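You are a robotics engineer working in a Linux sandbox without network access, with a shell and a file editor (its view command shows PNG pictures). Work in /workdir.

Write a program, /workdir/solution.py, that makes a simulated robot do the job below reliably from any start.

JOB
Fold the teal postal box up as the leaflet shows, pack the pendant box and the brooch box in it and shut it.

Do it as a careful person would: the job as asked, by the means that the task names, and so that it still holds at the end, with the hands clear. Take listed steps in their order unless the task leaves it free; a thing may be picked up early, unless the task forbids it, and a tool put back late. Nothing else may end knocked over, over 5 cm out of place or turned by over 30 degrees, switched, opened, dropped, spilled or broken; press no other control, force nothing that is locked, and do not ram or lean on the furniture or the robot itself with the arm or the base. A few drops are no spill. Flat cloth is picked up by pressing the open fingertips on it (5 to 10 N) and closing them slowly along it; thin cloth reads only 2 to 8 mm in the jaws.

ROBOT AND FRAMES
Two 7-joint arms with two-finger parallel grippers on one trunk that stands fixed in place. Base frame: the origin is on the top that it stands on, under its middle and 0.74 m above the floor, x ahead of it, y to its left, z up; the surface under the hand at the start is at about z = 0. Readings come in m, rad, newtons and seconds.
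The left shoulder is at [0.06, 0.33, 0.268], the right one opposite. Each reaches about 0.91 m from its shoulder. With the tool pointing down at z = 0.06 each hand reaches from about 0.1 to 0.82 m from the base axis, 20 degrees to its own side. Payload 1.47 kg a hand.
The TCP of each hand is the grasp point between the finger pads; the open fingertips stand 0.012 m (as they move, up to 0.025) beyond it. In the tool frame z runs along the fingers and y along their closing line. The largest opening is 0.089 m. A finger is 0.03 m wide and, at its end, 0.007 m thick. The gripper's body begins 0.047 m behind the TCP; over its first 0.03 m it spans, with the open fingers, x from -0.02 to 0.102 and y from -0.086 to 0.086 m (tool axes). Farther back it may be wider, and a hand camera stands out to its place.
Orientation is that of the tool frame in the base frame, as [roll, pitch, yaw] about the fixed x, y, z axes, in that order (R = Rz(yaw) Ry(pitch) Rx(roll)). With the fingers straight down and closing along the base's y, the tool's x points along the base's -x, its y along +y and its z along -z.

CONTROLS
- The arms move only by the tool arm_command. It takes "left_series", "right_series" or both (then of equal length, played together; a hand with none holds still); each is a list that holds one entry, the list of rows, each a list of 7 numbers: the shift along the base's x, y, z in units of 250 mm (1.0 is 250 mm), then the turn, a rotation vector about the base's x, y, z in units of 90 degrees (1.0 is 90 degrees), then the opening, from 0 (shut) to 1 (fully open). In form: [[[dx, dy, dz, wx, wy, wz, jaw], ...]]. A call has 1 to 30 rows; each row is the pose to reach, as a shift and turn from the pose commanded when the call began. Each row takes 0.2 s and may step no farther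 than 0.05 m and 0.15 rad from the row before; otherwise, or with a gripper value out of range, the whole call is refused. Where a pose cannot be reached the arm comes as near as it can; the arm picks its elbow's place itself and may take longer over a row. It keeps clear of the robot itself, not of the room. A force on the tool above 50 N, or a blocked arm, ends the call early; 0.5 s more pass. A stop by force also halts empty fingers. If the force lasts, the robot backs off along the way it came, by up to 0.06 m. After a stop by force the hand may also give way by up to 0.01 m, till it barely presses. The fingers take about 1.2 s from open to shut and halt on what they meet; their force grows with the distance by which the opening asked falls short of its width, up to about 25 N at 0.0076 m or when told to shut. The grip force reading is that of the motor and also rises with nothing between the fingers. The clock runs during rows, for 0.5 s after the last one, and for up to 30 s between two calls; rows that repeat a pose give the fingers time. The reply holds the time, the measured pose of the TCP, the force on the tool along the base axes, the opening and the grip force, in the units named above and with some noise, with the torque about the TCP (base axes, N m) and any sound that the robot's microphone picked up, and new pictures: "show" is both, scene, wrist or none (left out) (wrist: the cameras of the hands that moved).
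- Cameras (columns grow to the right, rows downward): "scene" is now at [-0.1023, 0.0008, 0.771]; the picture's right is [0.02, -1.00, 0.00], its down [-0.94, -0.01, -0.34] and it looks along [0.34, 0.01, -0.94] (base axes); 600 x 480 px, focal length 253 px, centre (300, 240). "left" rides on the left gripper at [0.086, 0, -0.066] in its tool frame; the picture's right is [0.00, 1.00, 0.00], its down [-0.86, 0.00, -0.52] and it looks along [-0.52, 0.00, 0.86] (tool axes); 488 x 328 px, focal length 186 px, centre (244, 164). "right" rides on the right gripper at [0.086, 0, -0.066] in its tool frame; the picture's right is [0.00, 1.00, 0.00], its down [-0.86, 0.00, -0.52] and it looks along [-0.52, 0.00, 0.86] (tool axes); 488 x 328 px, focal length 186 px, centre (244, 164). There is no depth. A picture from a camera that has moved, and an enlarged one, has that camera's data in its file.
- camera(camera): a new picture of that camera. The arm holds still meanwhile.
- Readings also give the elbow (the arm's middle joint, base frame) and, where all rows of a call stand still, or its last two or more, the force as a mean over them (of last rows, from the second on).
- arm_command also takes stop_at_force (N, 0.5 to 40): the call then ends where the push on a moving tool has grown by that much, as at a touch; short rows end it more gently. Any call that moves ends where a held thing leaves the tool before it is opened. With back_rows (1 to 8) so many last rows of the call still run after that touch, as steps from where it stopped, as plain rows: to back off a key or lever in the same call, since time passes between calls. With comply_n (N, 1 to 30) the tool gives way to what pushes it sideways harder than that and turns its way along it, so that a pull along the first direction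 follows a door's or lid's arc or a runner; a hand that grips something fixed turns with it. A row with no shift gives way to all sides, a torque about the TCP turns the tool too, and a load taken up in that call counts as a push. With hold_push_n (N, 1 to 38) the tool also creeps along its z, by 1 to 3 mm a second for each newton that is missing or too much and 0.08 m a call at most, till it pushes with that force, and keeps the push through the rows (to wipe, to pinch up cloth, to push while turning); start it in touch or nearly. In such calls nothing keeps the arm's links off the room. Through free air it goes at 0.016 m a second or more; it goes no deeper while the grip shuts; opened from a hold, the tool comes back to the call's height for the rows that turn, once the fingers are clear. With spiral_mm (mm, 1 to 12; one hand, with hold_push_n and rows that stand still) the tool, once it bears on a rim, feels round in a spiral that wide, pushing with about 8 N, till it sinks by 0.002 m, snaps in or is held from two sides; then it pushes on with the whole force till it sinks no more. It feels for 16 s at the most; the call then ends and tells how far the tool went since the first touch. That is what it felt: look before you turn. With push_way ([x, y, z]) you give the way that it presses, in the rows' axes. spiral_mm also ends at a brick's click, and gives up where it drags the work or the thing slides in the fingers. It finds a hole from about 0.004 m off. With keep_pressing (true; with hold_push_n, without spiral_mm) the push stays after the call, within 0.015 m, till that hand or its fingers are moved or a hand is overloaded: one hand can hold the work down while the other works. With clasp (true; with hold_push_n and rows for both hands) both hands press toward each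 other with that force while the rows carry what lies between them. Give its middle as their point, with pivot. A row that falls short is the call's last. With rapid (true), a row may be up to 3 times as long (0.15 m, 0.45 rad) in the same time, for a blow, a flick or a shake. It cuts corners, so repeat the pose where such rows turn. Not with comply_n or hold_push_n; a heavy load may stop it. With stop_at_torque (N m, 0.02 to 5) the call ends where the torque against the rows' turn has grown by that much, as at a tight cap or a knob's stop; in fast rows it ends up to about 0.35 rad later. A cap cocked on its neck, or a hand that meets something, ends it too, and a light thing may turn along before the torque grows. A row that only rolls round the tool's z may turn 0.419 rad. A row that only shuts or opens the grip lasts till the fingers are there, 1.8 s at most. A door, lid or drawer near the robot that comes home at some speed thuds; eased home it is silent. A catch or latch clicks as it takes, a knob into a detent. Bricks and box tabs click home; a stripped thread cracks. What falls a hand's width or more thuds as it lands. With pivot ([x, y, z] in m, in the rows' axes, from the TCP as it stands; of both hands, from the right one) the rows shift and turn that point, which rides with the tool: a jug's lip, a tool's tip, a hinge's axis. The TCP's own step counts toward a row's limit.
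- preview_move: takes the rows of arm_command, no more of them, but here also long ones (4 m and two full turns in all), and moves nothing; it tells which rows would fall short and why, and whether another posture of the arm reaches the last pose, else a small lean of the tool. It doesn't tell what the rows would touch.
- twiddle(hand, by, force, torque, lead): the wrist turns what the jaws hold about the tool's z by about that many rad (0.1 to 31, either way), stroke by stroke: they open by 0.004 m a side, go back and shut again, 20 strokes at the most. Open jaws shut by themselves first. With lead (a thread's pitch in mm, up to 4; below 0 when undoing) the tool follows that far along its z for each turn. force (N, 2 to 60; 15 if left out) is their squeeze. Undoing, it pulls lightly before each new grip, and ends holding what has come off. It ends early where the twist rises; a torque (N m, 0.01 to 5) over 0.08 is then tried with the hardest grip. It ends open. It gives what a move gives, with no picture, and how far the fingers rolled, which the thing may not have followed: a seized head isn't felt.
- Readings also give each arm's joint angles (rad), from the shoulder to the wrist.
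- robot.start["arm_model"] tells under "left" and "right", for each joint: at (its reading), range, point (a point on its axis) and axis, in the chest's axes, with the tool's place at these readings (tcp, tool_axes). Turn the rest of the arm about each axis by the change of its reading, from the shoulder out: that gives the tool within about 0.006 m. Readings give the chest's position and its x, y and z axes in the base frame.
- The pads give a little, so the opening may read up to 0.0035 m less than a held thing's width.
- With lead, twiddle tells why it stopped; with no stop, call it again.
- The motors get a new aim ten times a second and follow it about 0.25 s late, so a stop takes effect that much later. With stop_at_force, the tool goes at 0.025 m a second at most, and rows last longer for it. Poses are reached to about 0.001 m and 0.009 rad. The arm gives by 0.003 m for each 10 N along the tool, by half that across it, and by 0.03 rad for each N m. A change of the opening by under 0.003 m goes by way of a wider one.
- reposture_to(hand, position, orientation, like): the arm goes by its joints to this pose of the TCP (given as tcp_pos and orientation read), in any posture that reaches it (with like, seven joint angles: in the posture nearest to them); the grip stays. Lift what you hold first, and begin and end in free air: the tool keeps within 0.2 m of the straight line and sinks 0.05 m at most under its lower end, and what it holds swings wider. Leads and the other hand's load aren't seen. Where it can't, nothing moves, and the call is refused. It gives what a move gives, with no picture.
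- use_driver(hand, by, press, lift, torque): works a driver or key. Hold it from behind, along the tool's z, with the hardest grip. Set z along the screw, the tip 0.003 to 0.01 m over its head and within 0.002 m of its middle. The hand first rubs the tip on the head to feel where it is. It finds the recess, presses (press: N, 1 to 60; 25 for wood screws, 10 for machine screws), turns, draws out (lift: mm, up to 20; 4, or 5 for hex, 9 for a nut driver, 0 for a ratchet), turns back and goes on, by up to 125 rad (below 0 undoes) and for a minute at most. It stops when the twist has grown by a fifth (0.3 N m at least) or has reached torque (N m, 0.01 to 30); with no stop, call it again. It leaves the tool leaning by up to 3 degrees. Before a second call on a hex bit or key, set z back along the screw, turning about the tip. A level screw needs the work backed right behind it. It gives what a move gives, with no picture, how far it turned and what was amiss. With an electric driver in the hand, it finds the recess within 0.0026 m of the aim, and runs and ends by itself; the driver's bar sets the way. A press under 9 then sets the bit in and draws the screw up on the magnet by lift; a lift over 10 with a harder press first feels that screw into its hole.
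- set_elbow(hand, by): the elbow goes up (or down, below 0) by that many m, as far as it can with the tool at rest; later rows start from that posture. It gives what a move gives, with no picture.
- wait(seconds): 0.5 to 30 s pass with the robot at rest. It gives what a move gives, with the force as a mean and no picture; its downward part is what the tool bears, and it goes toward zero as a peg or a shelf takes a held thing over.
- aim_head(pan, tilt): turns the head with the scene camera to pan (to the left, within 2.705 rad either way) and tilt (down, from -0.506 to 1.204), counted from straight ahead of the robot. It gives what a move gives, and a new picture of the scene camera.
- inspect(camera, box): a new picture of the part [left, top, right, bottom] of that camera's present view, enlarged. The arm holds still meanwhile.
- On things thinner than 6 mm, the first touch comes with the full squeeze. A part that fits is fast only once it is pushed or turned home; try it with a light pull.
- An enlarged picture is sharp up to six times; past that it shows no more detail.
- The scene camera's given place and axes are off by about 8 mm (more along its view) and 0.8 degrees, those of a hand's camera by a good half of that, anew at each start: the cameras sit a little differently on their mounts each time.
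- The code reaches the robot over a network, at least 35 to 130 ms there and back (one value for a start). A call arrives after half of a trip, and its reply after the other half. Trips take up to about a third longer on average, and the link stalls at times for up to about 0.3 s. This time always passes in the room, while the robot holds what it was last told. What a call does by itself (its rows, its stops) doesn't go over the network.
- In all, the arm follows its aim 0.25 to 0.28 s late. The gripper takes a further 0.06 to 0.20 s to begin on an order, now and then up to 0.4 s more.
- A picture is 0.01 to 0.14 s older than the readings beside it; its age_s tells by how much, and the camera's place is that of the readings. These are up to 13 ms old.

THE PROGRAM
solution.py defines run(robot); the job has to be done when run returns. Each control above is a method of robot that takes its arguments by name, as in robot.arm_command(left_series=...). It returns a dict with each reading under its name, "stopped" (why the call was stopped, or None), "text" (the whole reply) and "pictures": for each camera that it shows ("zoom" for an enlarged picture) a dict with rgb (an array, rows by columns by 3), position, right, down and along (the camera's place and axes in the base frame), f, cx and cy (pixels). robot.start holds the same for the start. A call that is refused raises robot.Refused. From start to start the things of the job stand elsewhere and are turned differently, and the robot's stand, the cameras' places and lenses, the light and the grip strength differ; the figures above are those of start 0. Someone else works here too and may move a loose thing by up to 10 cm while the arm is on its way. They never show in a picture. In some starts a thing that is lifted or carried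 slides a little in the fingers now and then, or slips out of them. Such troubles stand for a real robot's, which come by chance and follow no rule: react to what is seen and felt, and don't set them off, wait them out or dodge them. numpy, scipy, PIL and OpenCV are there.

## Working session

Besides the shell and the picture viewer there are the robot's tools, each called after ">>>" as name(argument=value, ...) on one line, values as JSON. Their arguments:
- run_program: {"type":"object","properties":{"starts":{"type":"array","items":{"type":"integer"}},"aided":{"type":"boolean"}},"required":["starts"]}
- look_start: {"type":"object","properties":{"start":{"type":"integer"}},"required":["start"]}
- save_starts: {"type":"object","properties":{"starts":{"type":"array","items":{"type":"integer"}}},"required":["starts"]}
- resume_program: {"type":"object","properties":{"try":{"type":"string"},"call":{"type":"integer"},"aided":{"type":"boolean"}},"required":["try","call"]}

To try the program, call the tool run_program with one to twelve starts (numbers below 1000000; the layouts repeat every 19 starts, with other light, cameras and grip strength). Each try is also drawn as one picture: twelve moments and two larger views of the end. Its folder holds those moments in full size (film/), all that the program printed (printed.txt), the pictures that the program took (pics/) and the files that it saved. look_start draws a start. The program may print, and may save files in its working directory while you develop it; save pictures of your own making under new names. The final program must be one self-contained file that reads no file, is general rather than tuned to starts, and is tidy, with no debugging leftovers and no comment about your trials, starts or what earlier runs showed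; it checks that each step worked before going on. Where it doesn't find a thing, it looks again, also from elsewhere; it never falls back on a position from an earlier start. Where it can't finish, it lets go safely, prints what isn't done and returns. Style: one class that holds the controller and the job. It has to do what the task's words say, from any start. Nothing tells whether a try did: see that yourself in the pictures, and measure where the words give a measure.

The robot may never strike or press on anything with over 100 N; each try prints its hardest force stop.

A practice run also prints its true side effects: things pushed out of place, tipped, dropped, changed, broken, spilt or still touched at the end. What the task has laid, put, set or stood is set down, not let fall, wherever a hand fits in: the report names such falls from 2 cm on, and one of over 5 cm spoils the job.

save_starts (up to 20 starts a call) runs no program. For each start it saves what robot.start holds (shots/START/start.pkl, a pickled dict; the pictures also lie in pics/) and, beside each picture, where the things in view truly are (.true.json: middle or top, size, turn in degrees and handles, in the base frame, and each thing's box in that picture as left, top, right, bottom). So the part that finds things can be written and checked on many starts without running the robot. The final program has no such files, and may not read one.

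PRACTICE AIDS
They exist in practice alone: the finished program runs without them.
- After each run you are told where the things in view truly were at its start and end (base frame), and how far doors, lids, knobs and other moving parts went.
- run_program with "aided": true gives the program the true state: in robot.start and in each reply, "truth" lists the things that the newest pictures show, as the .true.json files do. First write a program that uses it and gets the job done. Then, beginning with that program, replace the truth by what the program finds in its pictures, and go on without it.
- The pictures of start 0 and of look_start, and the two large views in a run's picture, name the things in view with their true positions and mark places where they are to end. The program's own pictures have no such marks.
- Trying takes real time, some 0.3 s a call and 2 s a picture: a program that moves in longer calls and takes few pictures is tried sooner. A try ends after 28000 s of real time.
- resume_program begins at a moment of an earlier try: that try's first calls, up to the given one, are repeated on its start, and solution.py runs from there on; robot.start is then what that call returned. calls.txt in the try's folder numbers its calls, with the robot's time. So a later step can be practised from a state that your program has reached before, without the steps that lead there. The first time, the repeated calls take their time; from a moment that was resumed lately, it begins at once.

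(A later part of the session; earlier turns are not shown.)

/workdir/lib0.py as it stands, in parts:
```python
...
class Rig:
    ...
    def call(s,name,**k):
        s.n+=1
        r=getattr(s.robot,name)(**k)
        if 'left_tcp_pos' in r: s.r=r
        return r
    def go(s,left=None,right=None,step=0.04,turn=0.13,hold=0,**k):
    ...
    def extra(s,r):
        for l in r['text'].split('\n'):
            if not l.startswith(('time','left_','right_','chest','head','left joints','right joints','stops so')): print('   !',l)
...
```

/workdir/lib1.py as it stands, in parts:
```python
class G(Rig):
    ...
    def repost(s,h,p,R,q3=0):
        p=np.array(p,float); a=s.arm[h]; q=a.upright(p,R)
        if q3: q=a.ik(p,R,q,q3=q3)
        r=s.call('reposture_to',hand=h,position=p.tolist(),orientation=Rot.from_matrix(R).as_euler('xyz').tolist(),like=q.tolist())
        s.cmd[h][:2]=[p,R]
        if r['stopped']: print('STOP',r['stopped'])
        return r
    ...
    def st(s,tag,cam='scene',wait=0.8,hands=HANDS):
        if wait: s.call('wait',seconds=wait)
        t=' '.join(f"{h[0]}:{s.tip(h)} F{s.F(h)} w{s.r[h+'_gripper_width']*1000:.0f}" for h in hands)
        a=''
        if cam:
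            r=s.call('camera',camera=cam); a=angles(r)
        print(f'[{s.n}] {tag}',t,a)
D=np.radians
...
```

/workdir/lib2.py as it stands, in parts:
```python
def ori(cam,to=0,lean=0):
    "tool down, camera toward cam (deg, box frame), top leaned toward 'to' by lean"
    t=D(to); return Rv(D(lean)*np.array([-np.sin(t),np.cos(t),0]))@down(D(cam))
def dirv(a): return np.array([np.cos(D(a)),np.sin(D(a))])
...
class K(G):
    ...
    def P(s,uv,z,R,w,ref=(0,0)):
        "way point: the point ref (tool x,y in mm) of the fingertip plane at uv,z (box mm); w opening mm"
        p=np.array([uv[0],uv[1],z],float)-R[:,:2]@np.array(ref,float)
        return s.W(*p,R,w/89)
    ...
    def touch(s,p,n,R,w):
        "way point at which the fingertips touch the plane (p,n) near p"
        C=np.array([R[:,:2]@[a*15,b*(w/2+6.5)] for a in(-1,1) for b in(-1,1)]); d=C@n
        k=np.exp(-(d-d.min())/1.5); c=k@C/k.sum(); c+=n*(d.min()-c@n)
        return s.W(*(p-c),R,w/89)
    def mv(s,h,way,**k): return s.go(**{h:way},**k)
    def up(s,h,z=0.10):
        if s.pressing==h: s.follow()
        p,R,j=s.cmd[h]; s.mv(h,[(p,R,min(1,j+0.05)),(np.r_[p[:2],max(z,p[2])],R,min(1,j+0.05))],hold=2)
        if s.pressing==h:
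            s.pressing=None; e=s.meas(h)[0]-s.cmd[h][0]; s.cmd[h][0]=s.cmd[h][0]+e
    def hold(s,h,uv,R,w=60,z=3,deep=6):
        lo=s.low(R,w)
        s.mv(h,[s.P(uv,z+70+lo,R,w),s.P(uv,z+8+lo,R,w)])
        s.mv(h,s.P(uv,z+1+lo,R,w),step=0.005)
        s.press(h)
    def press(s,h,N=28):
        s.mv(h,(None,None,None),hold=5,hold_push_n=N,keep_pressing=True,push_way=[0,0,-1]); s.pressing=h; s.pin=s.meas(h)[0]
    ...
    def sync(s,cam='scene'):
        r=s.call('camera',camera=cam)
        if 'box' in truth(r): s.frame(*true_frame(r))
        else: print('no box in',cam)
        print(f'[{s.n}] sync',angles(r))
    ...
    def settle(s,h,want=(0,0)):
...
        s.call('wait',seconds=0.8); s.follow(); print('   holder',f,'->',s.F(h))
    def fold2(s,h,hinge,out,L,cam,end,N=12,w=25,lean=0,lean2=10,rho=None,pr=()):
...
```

```bash
cd /workdir; cat lib0.py kin.py lib1.py lib2.py
```

```text
import numpy as np, pickle, time, re
from scipy.spatial.transform import Rotation as Rot
np.set_printoptions(precision=4, suppress=True, linewidth=200)
HANDS=('left','right')
def Rz(a): return Rot.from_rotvec([0,0,a]).as_matrix()
def Rv(v): return Rot.from_rotvec(v).as_matrix()
def down(yaw):
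    "tool down, tool x (camera side) along yaw"
    return Rz(yaw)@np.diag([1.,-1,-1])
class Rig:
    def __init__(s,robot):
        s.robot=robot; s.r=robot.start; s.cmd={}; s.n=0
        for h in HANDS: s.cmd[h]=s.meas(h)+[min(1,s.r[h+'_gripper_width']/0.089)]
    def meas(s,h):
        return [np.array(s.r[h+'_tcp_pos']),Rot.from_euler('xyz',s.r[h+'_orientation']).as_matrix()]
    def call(s,name,**k):
        s.n+=1
        r=getattr(s.robot,name)(**k)
        if 'left_tcp_pos' in r: s.r=r
        return r
    def go(s,left=None,right=None,step=0.04,turn=0.13,hold=0,**k):
        "left/right: lists of (p,R,jaw) way points (None keeps)"
        W={h:w for h,w in (('left',left),('right',right)) if w is not None}
        W={h:(w if isinstance(w,list) else [w]) for h,w in W.items()}
        cur={h:list(s.cmd[h]) for h in W}; rows={h:[] for h in W}
        for i in range(max(map(len,W.values()))):
            n=1; tg={}
            for h in W:
                w=W[h][min(i,len(W[h])-1)]
                tg[h]=[c if x is None else np.array(x,float) for c,x in zip(cur[h],w)]
                n=max(n,np.linalg.norm(tg[h][0]-cur[h][0])/step,np.linalg.norm(Rot.from_matrix(tg[h][1]@cur[h][1].T).as_rotvec())/turn)
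            n=int(np.ceil(n-1e-9))
            for h in W:
                w=Rot.from_matrix(tg[h][1]@cur[h][1].T).as_rotvec()
                for j in range(1,n+1):
                    t=j/n; rows[h].append([cur[h][0]*(1-t)+tg[h][0]*t,Rv(w*t)@cur[h][1],float(cur[h][2]*(1-t)+tg[h][2]*t)])
                cur[h]=tg[h]
        for h in W: rows[h]+= [rows[h][-1]]*hold
        for h in W:
            j=s.cmd[h][2]; rows[h]=[list(x) for x in rows[h]]
            for i,x in enumerate(rows[h]):
                run=x[2]
                if abs(x[2]-j)>=0.04 and not 0<abs(rows[h][-1][2]-x[2])<0.04: j=x[2]
                x[2]=j
        N=len(next(iter(rows.values()))); show=k.pop('show',None); a=0; again=0
        while a<N:
            kk=dict(k); b=min(N,a+30)
            if show and b==N: kk['show']=show
            for h in rows:
                p0,R0,_=s.cmd[h]
                kk[h+'_series']=[[[*((p-p0)/0.25).tolist(),*(Rot.from_matrix(R@R0.T).as_rotvec()/(np.pi/2)).tolist(),float(np.clip(j,0,1))] for p,R,j in rows[h][a:b]]]
            r=s.call('arm_command',**kk)
            if not r['stopped']:
                for h in rows: s.cmd[h]=list(rows[h][b-1])
                for h in rows:
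                    if max(abs(x) for x in r[h+'_joint angles'][::2])>3.03: raise RuntimeError(f'{h} at limit {r[h+"_joint angles"]}')
                a=b; continue
            print('STOP',s.n,r['stopped'][:70])
            want={h:list(s.cmd[h]) for h in HANDS}
            i=min(b-1,a+max(0,int(re.search(r'row (\d+)',r['stopped']).group(1))-1))
            s.call('wait',seconds=0.6)
            for h in HANDS:
                if h!=s.pressing: s.cmd[h][:2]=s.meas(h)
            print('    ',s.r['left_force'],s.r['right_force'])
            if 'held thing' not in r['stopped'] or again>3: raise RuntimeError(r['stopped'])
            again+=1
            for h in rows: s.cmd[h][2]=rows[h][i][2]
            s.go(**{h:tuple(rows[h][i] if h in rows else want[h]) for h in HANDS if h!=s.pressing},step=0.01)
            a=i+1
        return r
    def rep(s,tag=''):
        out=f'[{s.n}] {tag} t={s.r["time"]}'
        for h in HANDS:
            p,R=s.meas(h); e=(p-s.cmd[h][0])*1000
            out+=f'\n   {h[0]} p={p} err={e.round(1)} ea={np.linalg.norm(Rot.from_matrix(R@s.cmd[h][1].T).as_rotvec()):.3f} F={s.r[h+"_force"]} w={s.r[h+"_gripper_width"]} q={s.r[h+"_joint angles"]}'
        print(out)
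    def extra(s,r):
        for l in r['text'].split('\n'):
            if not l.startswith(('time','left_','right_','chest','head','left joints','right joints','stops so')): print('   !',l)
def tiplen(jaw):
    return 0.012+np.sqrt(0.055**2-(0.035465-0.0445*(1-jaw))**2)-0.042039
def truth(r):
    return {t['name'].replace('teal postal box','').strip() or 'box':t for t in r.get('truth',[])}
LAST={}
def angles(r):
    T=truth(r); T0=T
    T={k:t for k,t in T.items() if 'now' not in t or abs(t['now']-LAST.get(k,0))>1.4}
    LAST.update({k:t['now'] for k,t in T.items() if 'now' in t})
    s=', '.join(f"{''.join(w[0] for w in k.split()) if k not in('lid','left lid wing','right lid wing') else k.replace(' lid ','').replace('eft','').replace('ight','')}={t['now']:.0f}" for k,t in sorted(T.items()) if 'now' in t)
    if 'box' in T: s+=" | "+' '.join(f"{x*1000:.0f}" for x in T['box']['centre'])+f" y{T['box']['yaw']:.0f} t{T['box']['tilt']}"
    return s
def rodr(a,t):
    K=np.array([[0,-a[2],a[1]],[a[2],0,-a[0]],[-a[1],a[0],0]])
    return np.eye(3)+np.sin(t)*K+(1-np.cos(t))*K@K
def logR(R):
    return Rot.from_matrix(R).as_rotvec()
class Arm:
    def __init__(s,m,side):
        s.P=np.array(m['point'])+[0,0,0.268]; s.A=np.array(m['axis']); s.A/=np.linalg.norm(s.A,axis=1)[:,None]
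        s.at=np.array(m['at']); s.lim=np.array(m['range']); s.tcp=np.array(m['tcp'])+[0,0,0.268]; s.R0=np.array(m['tool_axes']).T; s.side=side
    def fk(s,q):
        R=np.eye(3); t=np.zeros(3); P=np.zeros((7,3)); A=np.zeros((7,3))
        for i in range(7):
            P[i]=R@s.P[i]+t; A[i]=R@s.A[i]
            Ri=rodr(s.A[i],q[i]-s.at[i]); t=t+R@(s.P[i]-Ri@s.P[i]); R=R@Ri
        return P,A,R@s.tcp+t,R@s.R0
    def jac(s,q):
        P,A,p,R=s.fk(q)
        return np.vstack([np.cross(A,p-P).T,A.T]),p,R
    def ik(s,p,R,q,q3=None,n=60):
        q=np.array(q,float)
        for _ in range(n):
            J,p0,R0=s.jac(q); e=np.r_[p-p0,logR(R@R0.T)]
            if q3 is not None:
                J=np.vstack([J,np.eye(7)[2]]); e=np.r_[e,q3-q[2]]
            if np.abs(e).max()<1e-5: break
            dq=J.T@np.linalg.solve(J@J.T+1e-6*np.eye(len(e)),e)
            q+=dq*min(1,0.3/np.abs(dq).max())
        return q
    def upright(s,p,R):
        "solution with the elbow in the upright plane"
        w=p-R[:,2]*0.247; az=np.arctan2(w[1]-0.33*s.side,w[0]-0.06)
        yaw=np.arctan2(R[1,0],R[0,0]); rel=(yaw-az+np.pi)%(2*np.pi)-np.pi
        return s.ik(p,R,[-s.side*az,-0.1,0,2.3,0,0.9,s.side*rel],q3=0)
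    def elbow_out(s,q):
        P,A,_,_=s.fk(q); return P[3]+s.side*A[3]*0.075
class G(Rig):
    def __init__(s,robot,m=None):
        super().__init__(robot)
        m=MODEL
        s.arm={'left':Arm(m['left'],1),'right':Arm(m['right'],-1)}
    def repost(s,h,p,R,q3=0):
        p=np.array(p,float); a=s.arm[h]; q=a.upright(p,R)
        if q3: q=a.ik(p,R,q,q3=q3)
        r=s.call('reposture_to',hand=h,position=p.tolist(),orientation=Rot.from_matrix(R).as_euler('xyz').tolist(),like=q.tolist())
        s.cmd[h][:2]=[p,R]
        if r['stopped']: print('STOP',r['stopped'])
        return r
    def frame(s,x,y,yaw):
        s.c=np.array([x,y,0.]); s.yaw=yaw; s.B=Rz(yaw)
    def W(s,u,v,z,R,jaw):
        "way point from the fingertip middle in box coordinates (mm)"
        Rw=s.B@R
        return (s.c+s.B@np.array([u,v,z])/1000-Rw[:,2]*tiplen(jaw),Rw,jaw)
    def tip(s,h):
        p,R=s.meas(h); return (s.B.T@(p+R[:,2]*tiplen(s.r[h+'_gripper_width']/0.089)-s.c)*1000).round(1)
    def F(s,h): return (s.B.T@np.array(s.r[h+'_force'])).round(1)
    def st(s,tag,cam='scene',wait=0.8,hands=HANDS):
        if wait: s.call('wait',seconds=wait)
        t=' '.join(f"{h[0]}:{s.tip(h)} F{s.F(h)} w{s.r[h+'_gripper_width']*1000:.0f}" for h in hands)
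        a=''
        if cam:
            r=s.call('camera',camera=cam); a=angles(r)
        print(f'[{s.n}] {tag}',t,a)
D=np.radians
def true_frame(r):
    T=truth(r); b=T['box']; c=np.array(b['centre'][:2]); yaw=D(b['yaw'])
    M={'left side':(-86.5,0),'right side':(86.5,0),'back wall':(0,64),'front wall':(0,-64)}
    ax=[]
    A=[(0,0)];Bp=[c]
    for k,m in M.items():
        if k in T: A.append(m); Bp.append(T[k]['pivot'][:2])
    A=np.array(A)/1000; Bp=np.array(Bp); R=Rz(yaw)[:2,:2]
    c=(Bp-A@R.T).mean(0)
    return c[0],c[1],yaw
def ori(cam,to=0,lean=0):
    "tool down, camera toward cam (deg, box frame), top leaned toward 'to' by lean"
    t=D(to); return Rv(D(lean)*np.array([-np.sin(t),np.cos(t),0]))@down(D(cam))
def dirv(a): return np.array([np.cos(D(a)),np.sin(D(a))])
OTHER={'left':'right','right':'left'}
class K(G):
    pressing=None
    def P(s,uv,z,R,w,ref=(0,0)):
        "way point: the point ref (tool x,y in mm) of the fingertip plane at uv,z (box mm); w opening mm"
        p=np.array([uv[0],uv[1],z],float)-R[:,:2]@np.array(ref,float)
        return s.W(*p,R,w/89)
    def low(s,R,w):
        return abs(R[2,0])*15+abs(R[2,1])*(w/2+6.5)
    def face(s,R,w,n):
        a,b=n@R[:2,:2]
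        return (-15*np.sign(a),0) if abs(a)>abs(b) else (0,-(w/2+6.5)*np.sign(b))
    def touch(s,p,n,R,w):
        "way point at which the fingertips touch the plane (p,n) near p"
        C=np.array([R[:,:2]@[a*15,b*(w/2+6.5)] for a in(-1,1) for b in(-1,1)]); d=C@n
        k=np.exp(-(d-d.min())/1.5); c=k@C/k.sum(); c+=n*(d.min()-c@n)
        return s.W(*(p-c),R,w/89)
    def mv(s,h,way,**k): return s.go(**{h:way},**k)
    def up(s,h,z=0.10):
        if s.pressing==h: s.follow()
        p,R,j=s.cmd[h]; s.mv(h,[(p,R,min(1,j+0.05)),(np.r_[p[:2],max(z,p[2])],R,min(1,j+0.05))],hold=2)
        if s.pressing==h:
            s.pressing=None; e=s.meas(h)[0]-s.cmd[h][0]; s.cmd[h][0]=s.cmd[h][0]+e
    def hold(s,h,uv,R,w=60,z=3,deep=6):
        lo=s.low(R,w)
        s.mv(h,[s.P(uv,z+70+lo,R,w),s.P(uv,z+8+lo,R,w)])
        s.mv(h,s.P(uv,z+1+lo,R,w),step=0.005)
        s.press(h)
    def press(s,h,N=28):
        s.mv(h,(None,None,None),hold=5,hold_push_n=N,keep_pressing=True,push_way=[0,0,-1]); s.pressing=h; s.pin=s.meas(h)[0]
    def follow(s):
        p=s.meas(s.pressing)[0]; s.c[:2]+=(p-s.pin)[:2]; s.pin=p
    def bite(s,h,pt,n,L,N):
        "press the finger sides on a flat edge; returns edge place and interference"
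        s.mv(h,[pt(L+8,60),pt(L+8,8)])
        s.mv(h,pt(L+8,-0.5),step=0.004,hold=1); f0=s.F(h)[:2]@n; t0=s.tip(h)[:2]@n
        for r in (L-3,L-6,L-9):
            s.mv(h,pt(r,-0.5),step=0.003,hold=1)
            if s.F(h)[:2]@n-f0>3: break
        else: raise RuntimeError('no edge')
        rc=L+8+s.tip(h)[:2]@n-t0; d=N/1.6
        s.mv(h,[pt(rc-d,-2.5),pt(rc-d,3.5)],step=0.002,hold=1); f=s.F(h)[:2]@n-f0
        print(f'   bite edge {rc-L:.1f} f {f:.1f} z {s.tip(h)[2]}')
        return rc-L,d+np.clip((N-f)/1.6,-2,3)
    def crack(s,h,hinge,out,L,R,w=25,N=12,top=38,pr=False):
        n=dirv(out); hinge=np.array(hinge,float)
        ref=s.face(R,w,n)
        def pt(r,z): return s.P(hinge+n*r,z,R,w,ref)
        e,d=s.bite(h,pt,n,L,N); dz=np.clip(3.5-s.tip(h)[2],-2,3)
        s.mv(h,[pt(L*np.cos(a)+e-d,dz+L*np.sin(a)) for a in D(np.linspace(7,top,7))],step=0.002)
        f=s.F(h)[:2]@n; print(f'   top f {f:.1f} z {s.tip(h)[2]}')
        if f<3: raise RuntimeError('slipped')
        s.mv(h,[pt(L+5+e,L*np.sin(D(top))-2),pt(L+5+e,1.5)],step=0.006)
        t0=s.tip(h)[:2]@n; f0=s.F(h)[:2]@n
        for r in (L+e-4,L+e-7,L+e-10,L+e-13):
            s.mv(h,pt(r,1.5),step=0.003,hold=1)
            if s.F(h)[:2]@n-f0>2: break
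        else: raise RuntimeError('no edge')
        e2=L+5+e+s.tip(h)[:2]@n-t0-L*np.cos(D(16))
        print(f'   regrab e {e2:.1f} f {s.F(h)[:2]@n:.1f} holder shift {(s.B.T@(s.meas(s.pressing)[0]-s.pin))[:2]@n*1000:.1f}')
        return e2
    def fold(s,h,hinge,out,L,R,w,end,dwell=0,rho=None,lean=0,pr=False):
        n=dirv(out); rho=rho or L-12; e=s.crack(h,hinge,out,L,R,w); hinge=np.array(hinge,float)+n*e
        ref=s.face(R,w,n)
        def pt(th):
            t=D(th)
            if th<=90: return s.P(hinge+n*(L*np.cos(t)+1.5*np.sin(t)-np.interp(th,(20,60),(2.5,0))),L*np.sin(t)-np.interp(th,(50,90),(L*0.24,L-rho)),R,w,ref)
            return s.touch(np.r_[hinge+n*(rho*np.cos(t)+1.5*np.sin(t)),1.5+rho*np.sin(t)-1.5*np.cos(t)],np.r_[n*np.sin(t),-np.cos(t)],Rv(D(lean*min(1,(th-90)/30))*np.array([-n[1],n[0],0]))@R,w)
        s.mv(h,[pt(a) for a in list(range(20,int(end),10))+[end]],step=0.01)
        if pr: s.st('folded',h,hands=(h,))
        if dwell: s.call('wait',seconds=dwell)
        s.mv(h,[pt(a) for a in np.arange(end-15,75,-15)]+[s.P(hinge+n*25,L-10,R,w,ref),s.P(hinge+n*28,L+25,R,w,ref)],step=0.02)
    def goto(s,h,way):
        p,R,j=way; a=s.arm[h]; q=np.array(s.r[h+'_joint angles']); p0,R0,_=s.cmd[h]; w=logR(R@R0.T); ok=True
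        for t in np.linspace(0,1,16)[1:]:
            q=a.ik(p0+(p-p0)*t,Rv(w*t)@R0,q)
            ok&=bool(np.all((q>a.lim[:,0]+0.1)&(q<a.lim[:,1]-0.1)))
        if ok and abs(q[2])<0.45: return s.mv(h,way)
        s.repost(h,p,R)
        if abs(j-s.cmd[h][2])>0.04: s.mv(h,way)
    def ear(s,h,su,sv,R,end=140,w=8,rho=38,z=12,dwell=0,pr=False,a0=0):
        hinge=np.array([su*89.,sv*61.])
        C=np.array([R[:2,:2]@[a*15,b*(w/2+6.5)] for a in(-1,1) for b in(-1,1)]+[R[:2,:2]@[a*8,b*(w/2+12.5)] for a in(-1,1) for b in(-1,1)])
        def pt(ph,gap=0,z=z):
            t=D(ph); d=np.array([-su*np.sin(t),sv*np.cos(t)]); n=np.array([su*np.cos(t),sv*np.sin(t)])
            return s.P(hinge+d*rho+n*(1.5+gap-(C@n).min()),z,R,w)
        s.mv(h,[pt(a0,22 if a0==0 else 2,75),pt(a0,22 if a0==0 else 2)])
        s.mv(h,[pt(a) for a in list(range(a0,int(end),15))+[end]],step=0.012)
        if pr: s.st('ear in',h,hands=(h,))
        if dwell: s.call('wait',seconds=dwell)
        s.mv(h,[pt(a) for a in np.arange(end-20,65,-20)]+[pt(60),pt(60,0,75)],step=0.025)
    def sync(s,cam='scene'):
        r=s.call('camera',camera=cam)
        if 'box' in truth(r): s.frame(*true_frame(r))
        else: print('no box in',cam)
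        print(f'[{s.n}] sync',angles(r))
    def carry(s,h,poses,**k):
        "move the gripped box through poses (x,y,yaw deg)"
        p,R,j=s.cmd[h]; pb=s.B.T@(p-s.c); Rb=s.B.T@R; way=[]
        cur=np.array([s.c[0],s.c[1],np.degrees(s.yaw)])
        for t in poses:
            t=np.array(t,float); n=int(max(1,abs(t[2]-cur[2])/7))
            for i in range(1,n+1):
                x=cur+(t-cur)*i/n; B=Rz(D(x[2])); way.append((np.r_[x[:2],0]+B@pb,B@Rb,j))
            cur=t
        s.mv(h,way,step=0.02,**k); s.frame(cur[0],cur[1],D(cur[2]))
    def curl(s,h):
        R=ori(270); w=25
        def chain(th,al,rho):
            p=np.array([0,1.5])+45.2*dirv(th)+6.5*dirv(th+al/2)+rho*dirv(th+al)+1.5*dirv(th+al-90)
            return -64-p[0],p[1]
        def pt(v,z,R=R): return s.P((0,v),z,R,w,(-15,0))
        e,d=s.bite(h,lambda r,z:pt(-64-r,z),dirv(270),94.5,9); dz=np.clip(3.5-s.tip(h)[2],-2,3)
        way=[]
        for th in (3,6,9,12,16,20,25,30):
            v,z=chain(th,2*th,43); way.append(pt(v-e+d*np.interp(th,(10,25),(1,0.6)),z+dz-max(0,th-10)*0.5,ori(270,270,max(0,th-12)*0.8)))
        s.mv(h,way,step=0.003); print('   curl',s.F(h))
        if s.F(h)[1]>-1.2: raise RuntimeError('slipped')
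        R=ori(270,270,20)
        s.mv(h,[pt(-85,66,R),pt(-50,68,R),pt(-36,62,R)],step=0.006)
        s.mv(h,[pt(-50,72,R),pt(-90,72,R),pt(-150,70,R),pt(-165,90,R)],step=0.015)
    def roll(s,h,cam):
        def J(d,z,lam,w): return s.P((0,-64-d),z,ori(cam,270,lam),w,(0,(w/2)*np.sign(ori(cam)[:2,1]@dirv(270))))
        s.mv(h,[J(122,50,40,42),J(120,14,40,42)]); s.mv(h,[J(100,14,40,42),J(85,23,40,42),J(60,36,40,42)],step=0.012)
        s.mv(h,[J(30,36,40,42),J(12,36,40,42),J(7,36,40,42),J(3.5,36,40,42),J(3.5,30,38,42),J(3.5,24,35,42),J(2.5,26,26,42),J(2,26,18,38),J(2,25,9,34),J(2,24,0,30),J(2,18,0,30),J(2,12,0,26),J(2,6,0,26)],step=0.009,turn=0.085)
    def lock(s,h,cam):
        R=ori(cam)
        s.mv(h,[s.P((0,-57),6,R,18),s.P((0,-60),7,R,0)],step=0.002,hold=4); print('lock w',s.r[h+'_gripper_width'])
        if s.r[h+'_gripper_width']>0.012: raise RuntimeError('not locked')
        s.mv(h,s.P((0,-60.5),7,R,30),hold=1)
        s.mv(h,[s.P((0,-60.5),56,R,30),s.P((0,-53),56,R,4)],hold=2)
        s.mv(h,s.P((0,-53),44,R,4),step=0.003,hold=2); s.extra(s.r)
        s.mv(h,s.P((0,-53),60,R,35))
    def settle(s,h,want=(0,0)):
        s.call('wait',seconds=1.0); f=s.F(h); d=np.clip((f[:2]-want)/1.3,-10,10)
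        p,R,j=s.cmd[h]; s.mv(h,(p+s.B@np.r_[d,0]/1000,R,j),step=0.002,hold=4,hold_push_n=34,keep_pressing=True,push_way=[0,0,-1])
        s.call('wait',seconds=0.8); s.follow(); print('   holder',f,'->',s.F(h))
    def fold2(s,h,hinge,out,L,cam,end,N=12,w=25,lean=0,lean2=10,rho=None,pr=()):
        n=dirv(out); hinge=np.array(hinge,float); rho=rho or L-12
        ya=ori(cam)[:2,1]@n; pad=abs(ya)>0.7
        def place(r,z,m,lam,w):
            "tip corner that leads against the plane with normal m (r,z) at r,z"
            R=ori(cam,out,lam); ys=[np.sign(ya)*w/2,np.sign(ya)*(w/2+6.5)] if pad else [-w/2-6.5,w/2+6.5]
            C=np.array([R[:,:2]@[a,b] for a in(-15,15) for b in ys]); d=C@np.r_[n*m[0],m[1]]
            k=np.exp(-(d-d.min())/0.3); c=k@C/k.sum()
            return s.W(*(np.r_[hinge+n*r,z]-c),R,w/89)
        z0=(6.5 if pad else 30)*np.sin(D(lean))
        pt=lambda r,z: place(r,z+z0,(1,0),lean,w)
        s.mv(h,[pt(L+8,60),pt(L+8,8)]); s.mv(h,pt(L+8,0.2 if pad else -0.5),step=0.004,hold=2); f0=s.F(h)[:2]@n; t0=s.tip(h)
        for r in (L-3,L-6,L-9):
            s.mv(h,pt(r,-0.5),step=0.003,hold=2)
            if s.F(h)[:2]@n-f0>3: break
        else: raise RuntimeError('no edge')
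        e=8+(s.tip(h)-t0)[:2]@n; d=N/1.6
        s.mv(h,[pt(L+e-d,-2),pt(L+e-d,2)],step=0.002,hold=2); f=s.F(h)[:2]@n-f0; dz=np.clip(2-(s.tip(h)-t0)[2],-2,3)
        print(f'   bite edge {e:.1f} f {f:.1f} z {(s.tip(h)-t0)[2]:.1f} now {8+(s.tip(h)-t0)[:2]@n:.1f}')
        d+=np.clip((N-f)/1.6,-2,3); hinge+=n*e
        def arc(th):
            t=D(th); lam=np.interp(th,(60,130),(lean,lean2)); ww=np.interp(th,(50,90),(w,25))
            if th<=90:
                r=L*np.cos(t)+1.5*np.sin(t)-d*np.interp(th,(30,70),(1,0))
                z=L*np.sin(t)-np.interp(th,(0,40,90),(0,2,L-rho))+np.interp(th,(40,70),(z0+dz,0))
                return place(r,z,(1,0),lam,ww)
            return place(rho*np.cos(t)+1.5*np.sin(t),1.5+rho*np.sin(t)-1.5*np.cos(t),(np.sin(t),-np.cos(t)),lam,ww)
        ths=[t for t in list(range(5,50,5) if len(pr)<6 else range(4,50,4))+list(range(50,180,10)) if t<end]+[end]; seg=[]
        for th in ths:
            seg.append(arc(th))
            if th in pr or th==90 or th==end:
                s.mv(h,seg,step=0.005 if th<=90 and L<60 else 0.01,hold=1); seg=[]
                if th in pr: print('cmd',(s.B.T@(s.cmd[h][0]+s.cmd[h][1][:,2]*tiplen(s.cmd[h][2])-s.c)*1000).round(1),end=' '); s.st(str(th),h,hands=(h,),wait=0)
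        if end>90: s.mv(h,[arc(a) for a in np.arange(end-15,75,-15)]+[place(25,L-10,(1,0),lean,25),place(28,L+25,(1,0),lean,25)],step=0.02)
        else: s.mv(h,[place(L+10,L*np.sin(D(end))-15,(1,0),lean,w),place(L+10,L*np.sin(D(end))+15,(1,0),lean,w)],step=0.012)
```

```bash
cd /workdir; cat exp.py; echo ------; cat exp_all.py; echo -----; sed -n '/^def run/,$p' runs/027_start18/solution.py; echo ----; sed -n '/^def run/,$p' runs/035_start18/solution.py; cat mk.sh; nproc; free -g
```

```text
def run(robot):
    g=K(robot); g.sync('right')
    g.go(right=g.P((50,172),110,ori(0),60),left=g.P((-140,181),110,ori(180),25))
    g.hold('right',(40,172),ori(0,0,12)); g.settle('right',(6,0))
    g.fold2('left',(-82,181),180,36.5,180,172,pr=(90,172))
    g.up('right'); g.sync('left')
    g.go(right=g.P((60,0),150,ori(0),60),left=g.P((-40,240),150,ori(180),25))
    g.repost('left',*g.P((0,286),130,ori(90),25)[:2]); g.mv('right',g.P((0,100),150,ori(-90),60))
    h,o='left','right'; w=25
    g.hold(o,(0,145),ori(-90,-90,18)); g.settle(o,(0,-6))
    g.fold2(h,(0,227),90,37,90,176,lean2=20,pr=(90,176))
    g.up(o,0.15); g.sync(h)
    R=ori(-90,270,15)
    g.mv(o,[g.P((0,-70),120,R,60),g.P((0,-70),56,R,60)]); g.mv(o,g.P((0,-70),51,R,60),step=0.003); g.press(o,15); g.st('holder',o)
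    def corner(b,l,r=119.2): return np.array([64,1.5])+45.3*dirv(b)+r*dirv(b+l)+1.5*dirv(b+l-90)
    def pt(v,z,R): return g.P((0,v),z,R,w,(-15,0))
    def edge(b,dep,d=0):
        c=corner(b,0); return pt(c[0]-d,c[1]-dep,ori(90))
    g.mv(h,[pt(240,80,ori(90)),pt(240,8,ori(90))])
    g.mv(h,[edge(14,32,2),edge(20,28,2),edge(30,24,2),edge(40,20)],step=0.008); g.st('40',h,hands=(h,))
    g.mv(h,[edge(50,18),edge(60,16),edge(70,16),edge(80,16),edge(88,16)],step=0.012); g.st('88',o,hands=(h,))
------
def run(robot):
    g=K(robot); g.sync('right')
    g.go(left=(g.cmd['left'][0]+[0,0.03,0.08],None,None),right=(g.cmd['right'][0]+[0,-0.03,0.08],None,None))
    g.repost('left',*g.P((150,0),100,ori(0),25)[:2]); g.repost('right',*g.P((-50,0),100,ori(180),60)[:2])
    for h,su in (('left',1),('right',-1)):
        o=OTHER[h]; out=90-90*su
        g.hold(o,(-50*su,0),ori(out+180,out+180,8))
        g.crack(h,(86.5*su,0),out,44.5,ori(out))
        g.fold(h,(86.5*su,0),out,44.5,ori(out),25,142,dwell=8)
        g.up(o)
        if su==1: g.go(left=g.P((80,0),90,ori(0),25),right=g.P((-140,0),90,ori(180),25))
    for h,su in (('right',-1),('left',1)):
        o=OTHER[h]; out=90-90*su
        g.hold(o,(-50*su,0),ori(out+180,out+180,10))
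        for sv in (-1,1): g.ear(h,su,sv,ori(out))
        g.up(o)
        if su==-1: g.go(left=g.P((130,0),90,ori(0),8),right=g.P((-80,0),90,ori(180),25))
    g.sync('left')
    h,o='right','left'
    g.go(left=g.P((100,25),120,ori(60),36),right=g.P((-100,-120),120,ori(230),25))
    g.go(left=g.P((0,25),100,ori(90),36),right=g.P((0,-181),100,ori(270),25))
    g.hold(o,(0,25),ori(90,90,25),w=36)
    g.curl(h); g.sync(o); g.roll(h,0); g.up(o,0.06); g.lock(h,0); g.sync(o)
    g.mv(h,[g.P((0,-60.5),56,ori(0),35),g.P((0,-60.5),20,ori(0),35)]); g.mv(h,g.P((0,-60.5),20,ori(0),0),hold=3)
    g.mv(o,(np.array([0.25,0.22,0.16]),down(D(150)),25/89))
    g.carry(h,[(0.33,-0.04,103),(0.33,-0.06,50),(0.30,-0.08,0)])
    g.mv(h,g.P((0,-60.5),20,ori(0),35),hold=1); g.up(h,0.12)
    g.mv(o,g.P((-80,170),100,ori(180),25)); g.mv(h,g.P((100,170),100,ori(0),25)); g.sync('right')
    for h,su,end in (('right',1,165),('left',-1,175)):
        o=OTHER[h]; out=90-90*su
        g.hold(o,(-40*su,172),ori(out+180,out+180,12))
        g.crack(h,(82*su,181),out,36.5,ori(out),pr=True)
        g.fold(h,(82*su,181),out,36.5,ori(out),25,end,dwell=0,lean=10,pr=True)
        g.st('wing',h,hands=())
        g.up(o)
        if su==1: g.go(right=g.P((70,172),90,ori(0),25),left=g.P((-140,181),90,ori(180),25))
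    g.go(right=g.P((40,60),110,ori(-40),25),left=g.P((-60,240),110,ori(140),25))
    g.go(right=g.P((0,120),100,ori(-85),25),left=g.P((0,286),100,ori(90),25))
    h,o='left','right'
    g.hold(o,(0,145),ori(-90,-90,22))
    g.crack(h,(0,227),90,37,ori(90),pr=True)
    g.fold(h,(0,227),90,37,ori(90),25,178,dwell=10,lean=20,pr=True)
    g.up(o); g.sync(h); g.rep()
-----
def run(robot):
    g=K(robot); g.sync('left')
    h,o='right','left'
    g.go(left=g.P((150,25),140,ori(0),36),right=g.P((-130,-120),140,ori(230),25))
    g.repost('left',*g.P((100,25),140,ori(90),36)[:2])
    g.go(left=g.P((0,25),100,ori(90),36),right=g.P((0,-181),100,ori(270),25))
    g.hold(o,(0,25),ori(90,90,25),w=36)
    g.curl(h); g.follow(); g.sync(o); g.pin=g.meas(o)[0]; g.roll(h,0); g.up(o,0.06); g.lock(h,0); g.sync(o)
    g.mv(h,[g.P((0,-60.5),56,ori(0),35),g.P((0,-60.5),20,ori(0),35)]); g.mv(h,g.P((0,-60.5),20,ori(0),0),hold=3)
    g.up(o,0.14); g.mv(o,(np.array([0.27,0.18,0.16]),down(D(190)),25/89))
    g.carry(h,[(0.33,-0.04,103),(0.33,-0.06,50),(0.30,-0.08,0)])
    g.mv(h,g.P((0,-60.5),20,ori(0),35),hold=1); g.up(h,0.12)
    g.mv(o,g.P((-80,170),100,ori(180),25)); g.mv(h,g.P((100,170),100,ori(0),25)); g.sync('right')
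    for h,su,end in (('right',1,160),('left',-1,160)):
        o=OTHER[h]; out=90-90*su
        g.hold(o,(-40*su,172),ori(out+180,out+180,12))
        g.fold(h,(82*su,181),out,36.5,ori(out),25,end,dwell=0,lean=10)
        g.up(o); g.sync(h)
        if su==1: g.go(right=g.P((70,172),90,ori(0),25),left=g.P((-140,181),90,ori(180),25))
    g.go(right=g.P((70,40),130,ori(0),25),left=g.P((-30,250),130,ori(180),25))
    g.goto('left',g.P((0,286),130,ori(90),25)); g.goto('right',g.P((0,100),130,ori(-90),25)); g.sync('left')
    h,o='left','right'
    g.hold(o,(0,145),ori(-90,-90,22))
    g.fold(h,(0,227),90,37,ori(90),25,165,dwell=0,lean=20,pr=True)
    g.up(o); g.sync(h)
    # raise the lid
    R=ori(0,270,25)
    g.goto(o,g.P((0,-62),130,ori(0),30))
    g.mv(o,[g.P((0,-61),70,R,30,(0,-15)),g.P((0,-61),51,R,30,(0,-15))],step=0.01); g.press(o,18); g.st('holder',o)
    R=ori(90); w=25
    def pt(v,z,R=R): return g.P((0,v),z,R,w,(-15,0))
    e,d=g.bite(h,lambda r,z:pt(64+r,z),dirv(90),164.5,6)
    g.mv(h,[pt(64+164.5*np.cos(a)+e-d*(1-a/1.2),max(3,164.5*np.sin(a)-20*a)) for a in D(np.arange(4,41,4))],step=0.008); g.st('40',h)
    g.mv(h,[pt(64+164.5*np.cos(a)+e,164.5*np.sin(a)-20) for a in D(np.arange(50,91,10))],step=0.012); g.st('90',o)
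    def lid(a,r=95,lean=0): 
        t=D(a); return g.touch(np.array([0,64-r*np.sin(t)+1.5*np.cos(t),46.8+r*np.cos(t)+1.5*np.sin(t)]),np.array([0,np.cos(t),np.sin(t)]),ori(90,90,lean),w)
    g.mv(h,[lid(a,95,a*0.4) for a in (10,20,30,40,50)],step=0.012); g.st('140',o)
    g.up(o,0.06); g.mv(o,g.P((0,-200),110,ori(0,270,25),30)); g.st('free',o)
    for aa in ((60,70),(75,),(80,),(85,),(90,)):
        g.mv(h,[lid(a,95,20) for a in aa],step=0.006); g.extra(g.r); g.st(str(aa),o,hands=(h,))
    g.mv(h,lid(91.5,95,20),step=0.002,hold=3); g.extra(g.r); g.st('pressed','scene',hands=(h,))
    g.up(h,0.15); g.st('end',o); g.call('wait',seconds=10); g.st('end','scene',hands=())
----
def run(robot):
    g=K(robot); g.sync('right')
    g.go(right=g.P((90,40),110,ori(0),8),left=g.P((-70,40),110,ori(180),8))
    for h,su,end in (('right',1,168),('left',-1,168)):
        o=OTHER[h]; out=90-90*su
        g.hold(o,(-55*su,0),ori(out+180,out+180,10),w=50); g.follow()
        g.ear(h,su,1,ori(out),end=end,a0=55)
        g.up(o); g.sync(h)
        if su==1: g.go(right=g.P((70,0),100,ori(0),25),left=g.P((-90,60),100,ori(180),8))
    g.go(right=g.P((0,-160),130,ori(0),25),left=g.P((-20,120),130,ori(180),30))
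    g.repost('left',*g.P((0,100),130,ori(90),30)[:2])
    g.hold('left',(0,85),ori(90,90,4),w=30); g.settle('left',(0,5))
    g.mv('right',g.P((0,-160),100,ori(-90),25))
    g.fold2('right',(0,64),270,129.5,-90,40,N=9,pr=(10,15,20,30,40))
    g.up('left',0.14); g.st('tilted','left',hands=())
    g.go(right=g.P((40,-100),200,ori(-45),45),left=g.P((-60,181),130,ori(90),45))
    g.mv('right',[g.P((120,0),200,ori(0),45),g.P((110,181),130,ori(0),45)]); g.sync('right')
    g.hold('right',(55,172),ori(0,0,15)); g.settle('right',(6,0)); g.sync('left')
    g.fold2('left',(-82,181),180,36.5,90,172,w=45,lean=6,pr=(20,45,90,172))
    g.up('right'); g.sync('left')
cat lib0.py kin.py model.py lib1.py lib2.py exp.py > solution.py
2
               total        used        free      shared  buff/cache   available
Mem:               3           0           3           0           0           3
Swap:              0           0           0
```

View /workdir/start0/pics/000_scene.png

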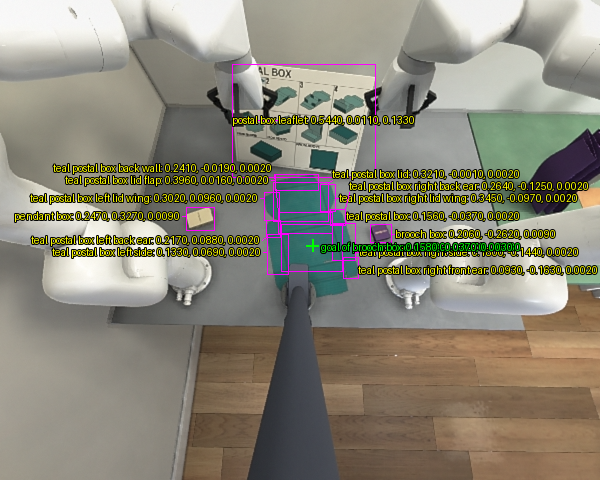

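```bash
cd /workdir; sed -n '/^def run/,$p' runs/036_start18/solution.py; cat runs/036_start18/printed.txt; echo ---; cat runs/038_start18/printed.txt; sed -n '140,152p' runs/035_start18/calls.txt | cut -c1-150; ls runs/038_start18 runs/038_start18/film
```

```text
def run(robot):
    g=K(robot); g.sync('right')
    g.hold('right',(55,172),ori(0,0,15)); g.settle('right',(6,0))
    g.fold2('left',(-82,181),180,36.5,90,172,w=45,lean=6,pr=(90,172))
    g.up('right'); g.sync('left')
    g.go(right=g.P((130,181),110,ori(0),25),left=g.P((-50,172),110,ori(90),36))
    g.repost('left',*g.P((-50,172),110,ori(180),36)[:2])
    g.hold('left',(-40,172),ori(180,180,12),w=60); g.settle('left',(-6,0))
    g.fold2('right',(82,181),0,36.5,0,172,pr=(90,172))
    g.up('left'); g.sync('right')
[1] sync bw=15, fw=89, iw=98, lbe=87, ls=89, rbe=86, rs=89, wt=81 | 305 -83 2 y0 t0
   holder [-6.6 -7.9 30. ] -> [ 3.4 -2.5 33.8]
   bite edge -0.4 f 18.2 z -0.3 now -1.5
[14] 90 l:[-70.9 180.2  26.3] F[ 0.3 -0.3 -0.8] w25 lwing=12 | 305 -80 17 y0 t14
[17] 172 l:[-40.4 180.6   9.6] F[-0.1 -0.3  0. ] w25  | 305 -80 17 y0 t14
[20] sync  | 304 -83 2 y0 t0
   holder [-5.3  6.  27.1] -> [-9.1  1.6 34.7]
   bite edge 0.6 f 9.2 z 5.2 now 0.3
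[35] 90 r:[101.3 182.7  26.6] F[2.4 0.4 2.3] w25 rwing=84 | 305 -81 17 y0 t14
[38] 172 r:[ 43.3 182.9  11. ] F[0.1 2.  2.7] w25 rwing=168 | 305 -81 17 y0 t14
[41] sync rwing=95 | 305 -83 2 y0 t0
---
[1] sync bw=14, iw=98, lbe=87, lfe=90, lwing=31, ls=89, rbe=86, rs=89, wt=81 | 307 -79 2 y0 t0
   holder [-5.8 -8.1 26.8] -> [ 1.5 -4.5 33.7]
   bite edge -3.5 f 5.6 z 0.6 now -9.8
cmd [-95.  181.   23.4] [15] 90 l:[-95.2 180.4  23.7] F[-4.  -0.3  3.5] w25 fw=89, lwing=100 | 307 -77 16 y0 t13
cmd [-40.5 181.    8.8] [17] 172 l:[-39.9 180.4   9.6] F[-3.9  0.3  5.4] w25 lwing=172 | 307 -77 16 y0 t13
[20] sync lwing=92 | 307 -80 2 y0 t0
   holder [-4.2 -9.2 26.3] -> [-3.9 -7.  34.2]
   bite edge 1.1 f 18.1 z 0.6 now 1.0
cmd [ -0.  244.4  22.8] [35] 90 l:[ -0.4 245.6  23.7] F[0.5 4.  2.1] w25 lf=86 | 307 -78 16 y1 t13
cmd [  0.  189.2   9.9] [37] 176 l:[ -0.4 190.1  11.3] F[-1.5  5.1  5.4] w25 lf=172 | 307 -78 16 y1 t13
[40] sync lf=90 | 307 -80 2 y0 t0
[45] holder l:[ -0.1 270.7  62.8] F[ 0.  -0.5  0.6] w25 r:[  0.4 -70.1  46. ] F[-4.4 -1.4 15.1] w61  | 307 -80 2 y0 t0
[49] 40 l:[ -0.2 205.7  85.7] F[ 0.2  1.4 -1.1] w25 bw=33, lid=7 | 307 -80 3 y1 t1
[52] 88 l:[ -0.6  86.4 150.2] F[ 0.6  1.3 -0.1] w25 bw=79, lbe=89, lid=10, rbe=89 | 308 -80 4 y1 t2
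140 278.6 s wait
141 278.6 s camera
142 280.6 s arm_command
143 282.4 s arm_command
144 283.8 s wait
145 283.9 s camera
146 286.4 s arm_command
147 289.4 s arm_command
148 289.4 s camera
149 291.1 s arm_command
150 292.1 s arm_command
151 293.9 s arm_command
152 295.5 s wait
runs/038_start18:
calls.txt
film
film.png
pics
printed.txt
solution.py

runs/038_start18/film:
00_290s.png
01_306s.png
02_323s.png
03_323s.png
04_340s.png
05_360s.png
06_379s.png
07_400s.png
08_424s.png
09_424s.png
10_448s.png
11_449s.png
```

```bash
cd /workdir; cat > exp.py <<'EOF'
def run(robot):
    g=K(robot); g.sync('right')
    g.go(right=g.P((40,-100),200,ori(-45),45),left=g.P((-60,181),130,ori(90),45))
    g.mv('right',[g.P((120,0),200,ori(0),45),g.P((130,181),130,ori(0),25)])
    g.repost('left',*g.P((-50,172),110,ori(180),36)[:2]); g.sync('right')
    g.hold('left',(-40,172),ori(180,180,12),w=60); g.settle('left',(-6,0))
    g.fold2('right',(82,181),0,36.5,0,172)
    g.up('left'); g.sync('right')
    g.go(right=g.P((50,172),110,ori(0),60),left=g.P((-140,181),110,ori(180),25))
    g.hold('right',(40,172),ori(0,0,12)); g.settle('right',(6,0))
    g.fold2('left',(-82,181),180,36.5,180,172)
    g.up('right'); g.sync('left')
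    g.go(right=g.P((60,0),150,ori(0),60),left=g.P((-40,240),150,ori(180),25))
    g.repost('left',*g.P((0,286),130,ori(90),25)[:2]); g.mv('right',g.P((0,100),150,ori(-90),60))
    h,o='left','right'; w=25
    g.hold(o,(0,145),ori(-90,-90,18)); g.settle(o,(0,-6))
    g.fold2(h,(0,227),90,37,90,176,lean2=20)
    g.up(o,0.15); g.sync(h)
    R=ori(-90,270,20)
    g.mv(o,[g.P((0,-72),120,R,60),g.P((0,-72),56,R,60)]); g.mv(o,g.P((0,-72),50,R,60),step=0.003); g.press(o,15); g.st('holder',o)
    def corner(b,l,r=119.2): return np.array([64,1.5])+45.3*dirv(b)+r*dirv(b+l)+1.5*dirv(b+l-90)
    def pt(v,z,R): return g.P((0,v),z,R,w,(-15,0))
    def edge(b,dep,d=0):
        c=corner(b,0); return pt(c[0]-d,c[1]-dep,ori(90))
    g.mv(h,[pt(240,80,ori(90)),pt(240,8,ori(90))])
    g.mv(h,[edge(14,32,2),edge(20,28,2),edge(30,24,2),edge(40,20)],step=0.008)
    g.mv(h,[edge(50,18),edge(60,16),edge(70,16),edge(80,16),edge(88,16)],step=0.012); g.st('88',o,hands=(h,))
    def lid(a,r=95,lean=0):
        t=D(a); return g.touch(np.array([0,64-r*np.sin(t)+1.5*np.cos(t),46.8+r*np.cos(t)+1.5*np.sin(t)]),np.array([0,np.cos(t),np.sin(t)]),ori(90,90,lean),w)
    g.mv(h,[lid(a,r,l) for a,r,l in ((5,100,0),(15,90,5),(25,80,10),(35,70,15))],step=0.012); g.st('35',o,hands=(h,))
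    g.mv(h,[lid(a,r,l) for a,r,l in ((45,62,20),(55,55,25),(62,55,25))],step=0.008); g.st('62',o)
    for aa in ((70,),(75,),(80,)):
        g.mv(h,[lid(a,55,25) for a in aa],step=0.004); g.extra(g.r); g.st(str(aa),o)
    g.up(o,0.07); g.mv(o,g.P((0,-200),110,ori(-90,270,25),30)); g.st('free',o)
    for aa in ((85,),(90,)):
        g.mv(h,[lid(a,55,25) for a in aa],step=0.004); g.extra(g.r); g.st(str(aa),o,hands=(h,))
    g.mv(h,lid(92,55,25),step=0.002,hold=3); g.extra(g.r); g.st('pressed','scene',hands=(h,))
    g.up(h,0.15); g.st('end',o); g.call('wait',seconds=10); g.st('end','scene',hands=())
EOF
sh mk.sh
```

```text
(no output)
```

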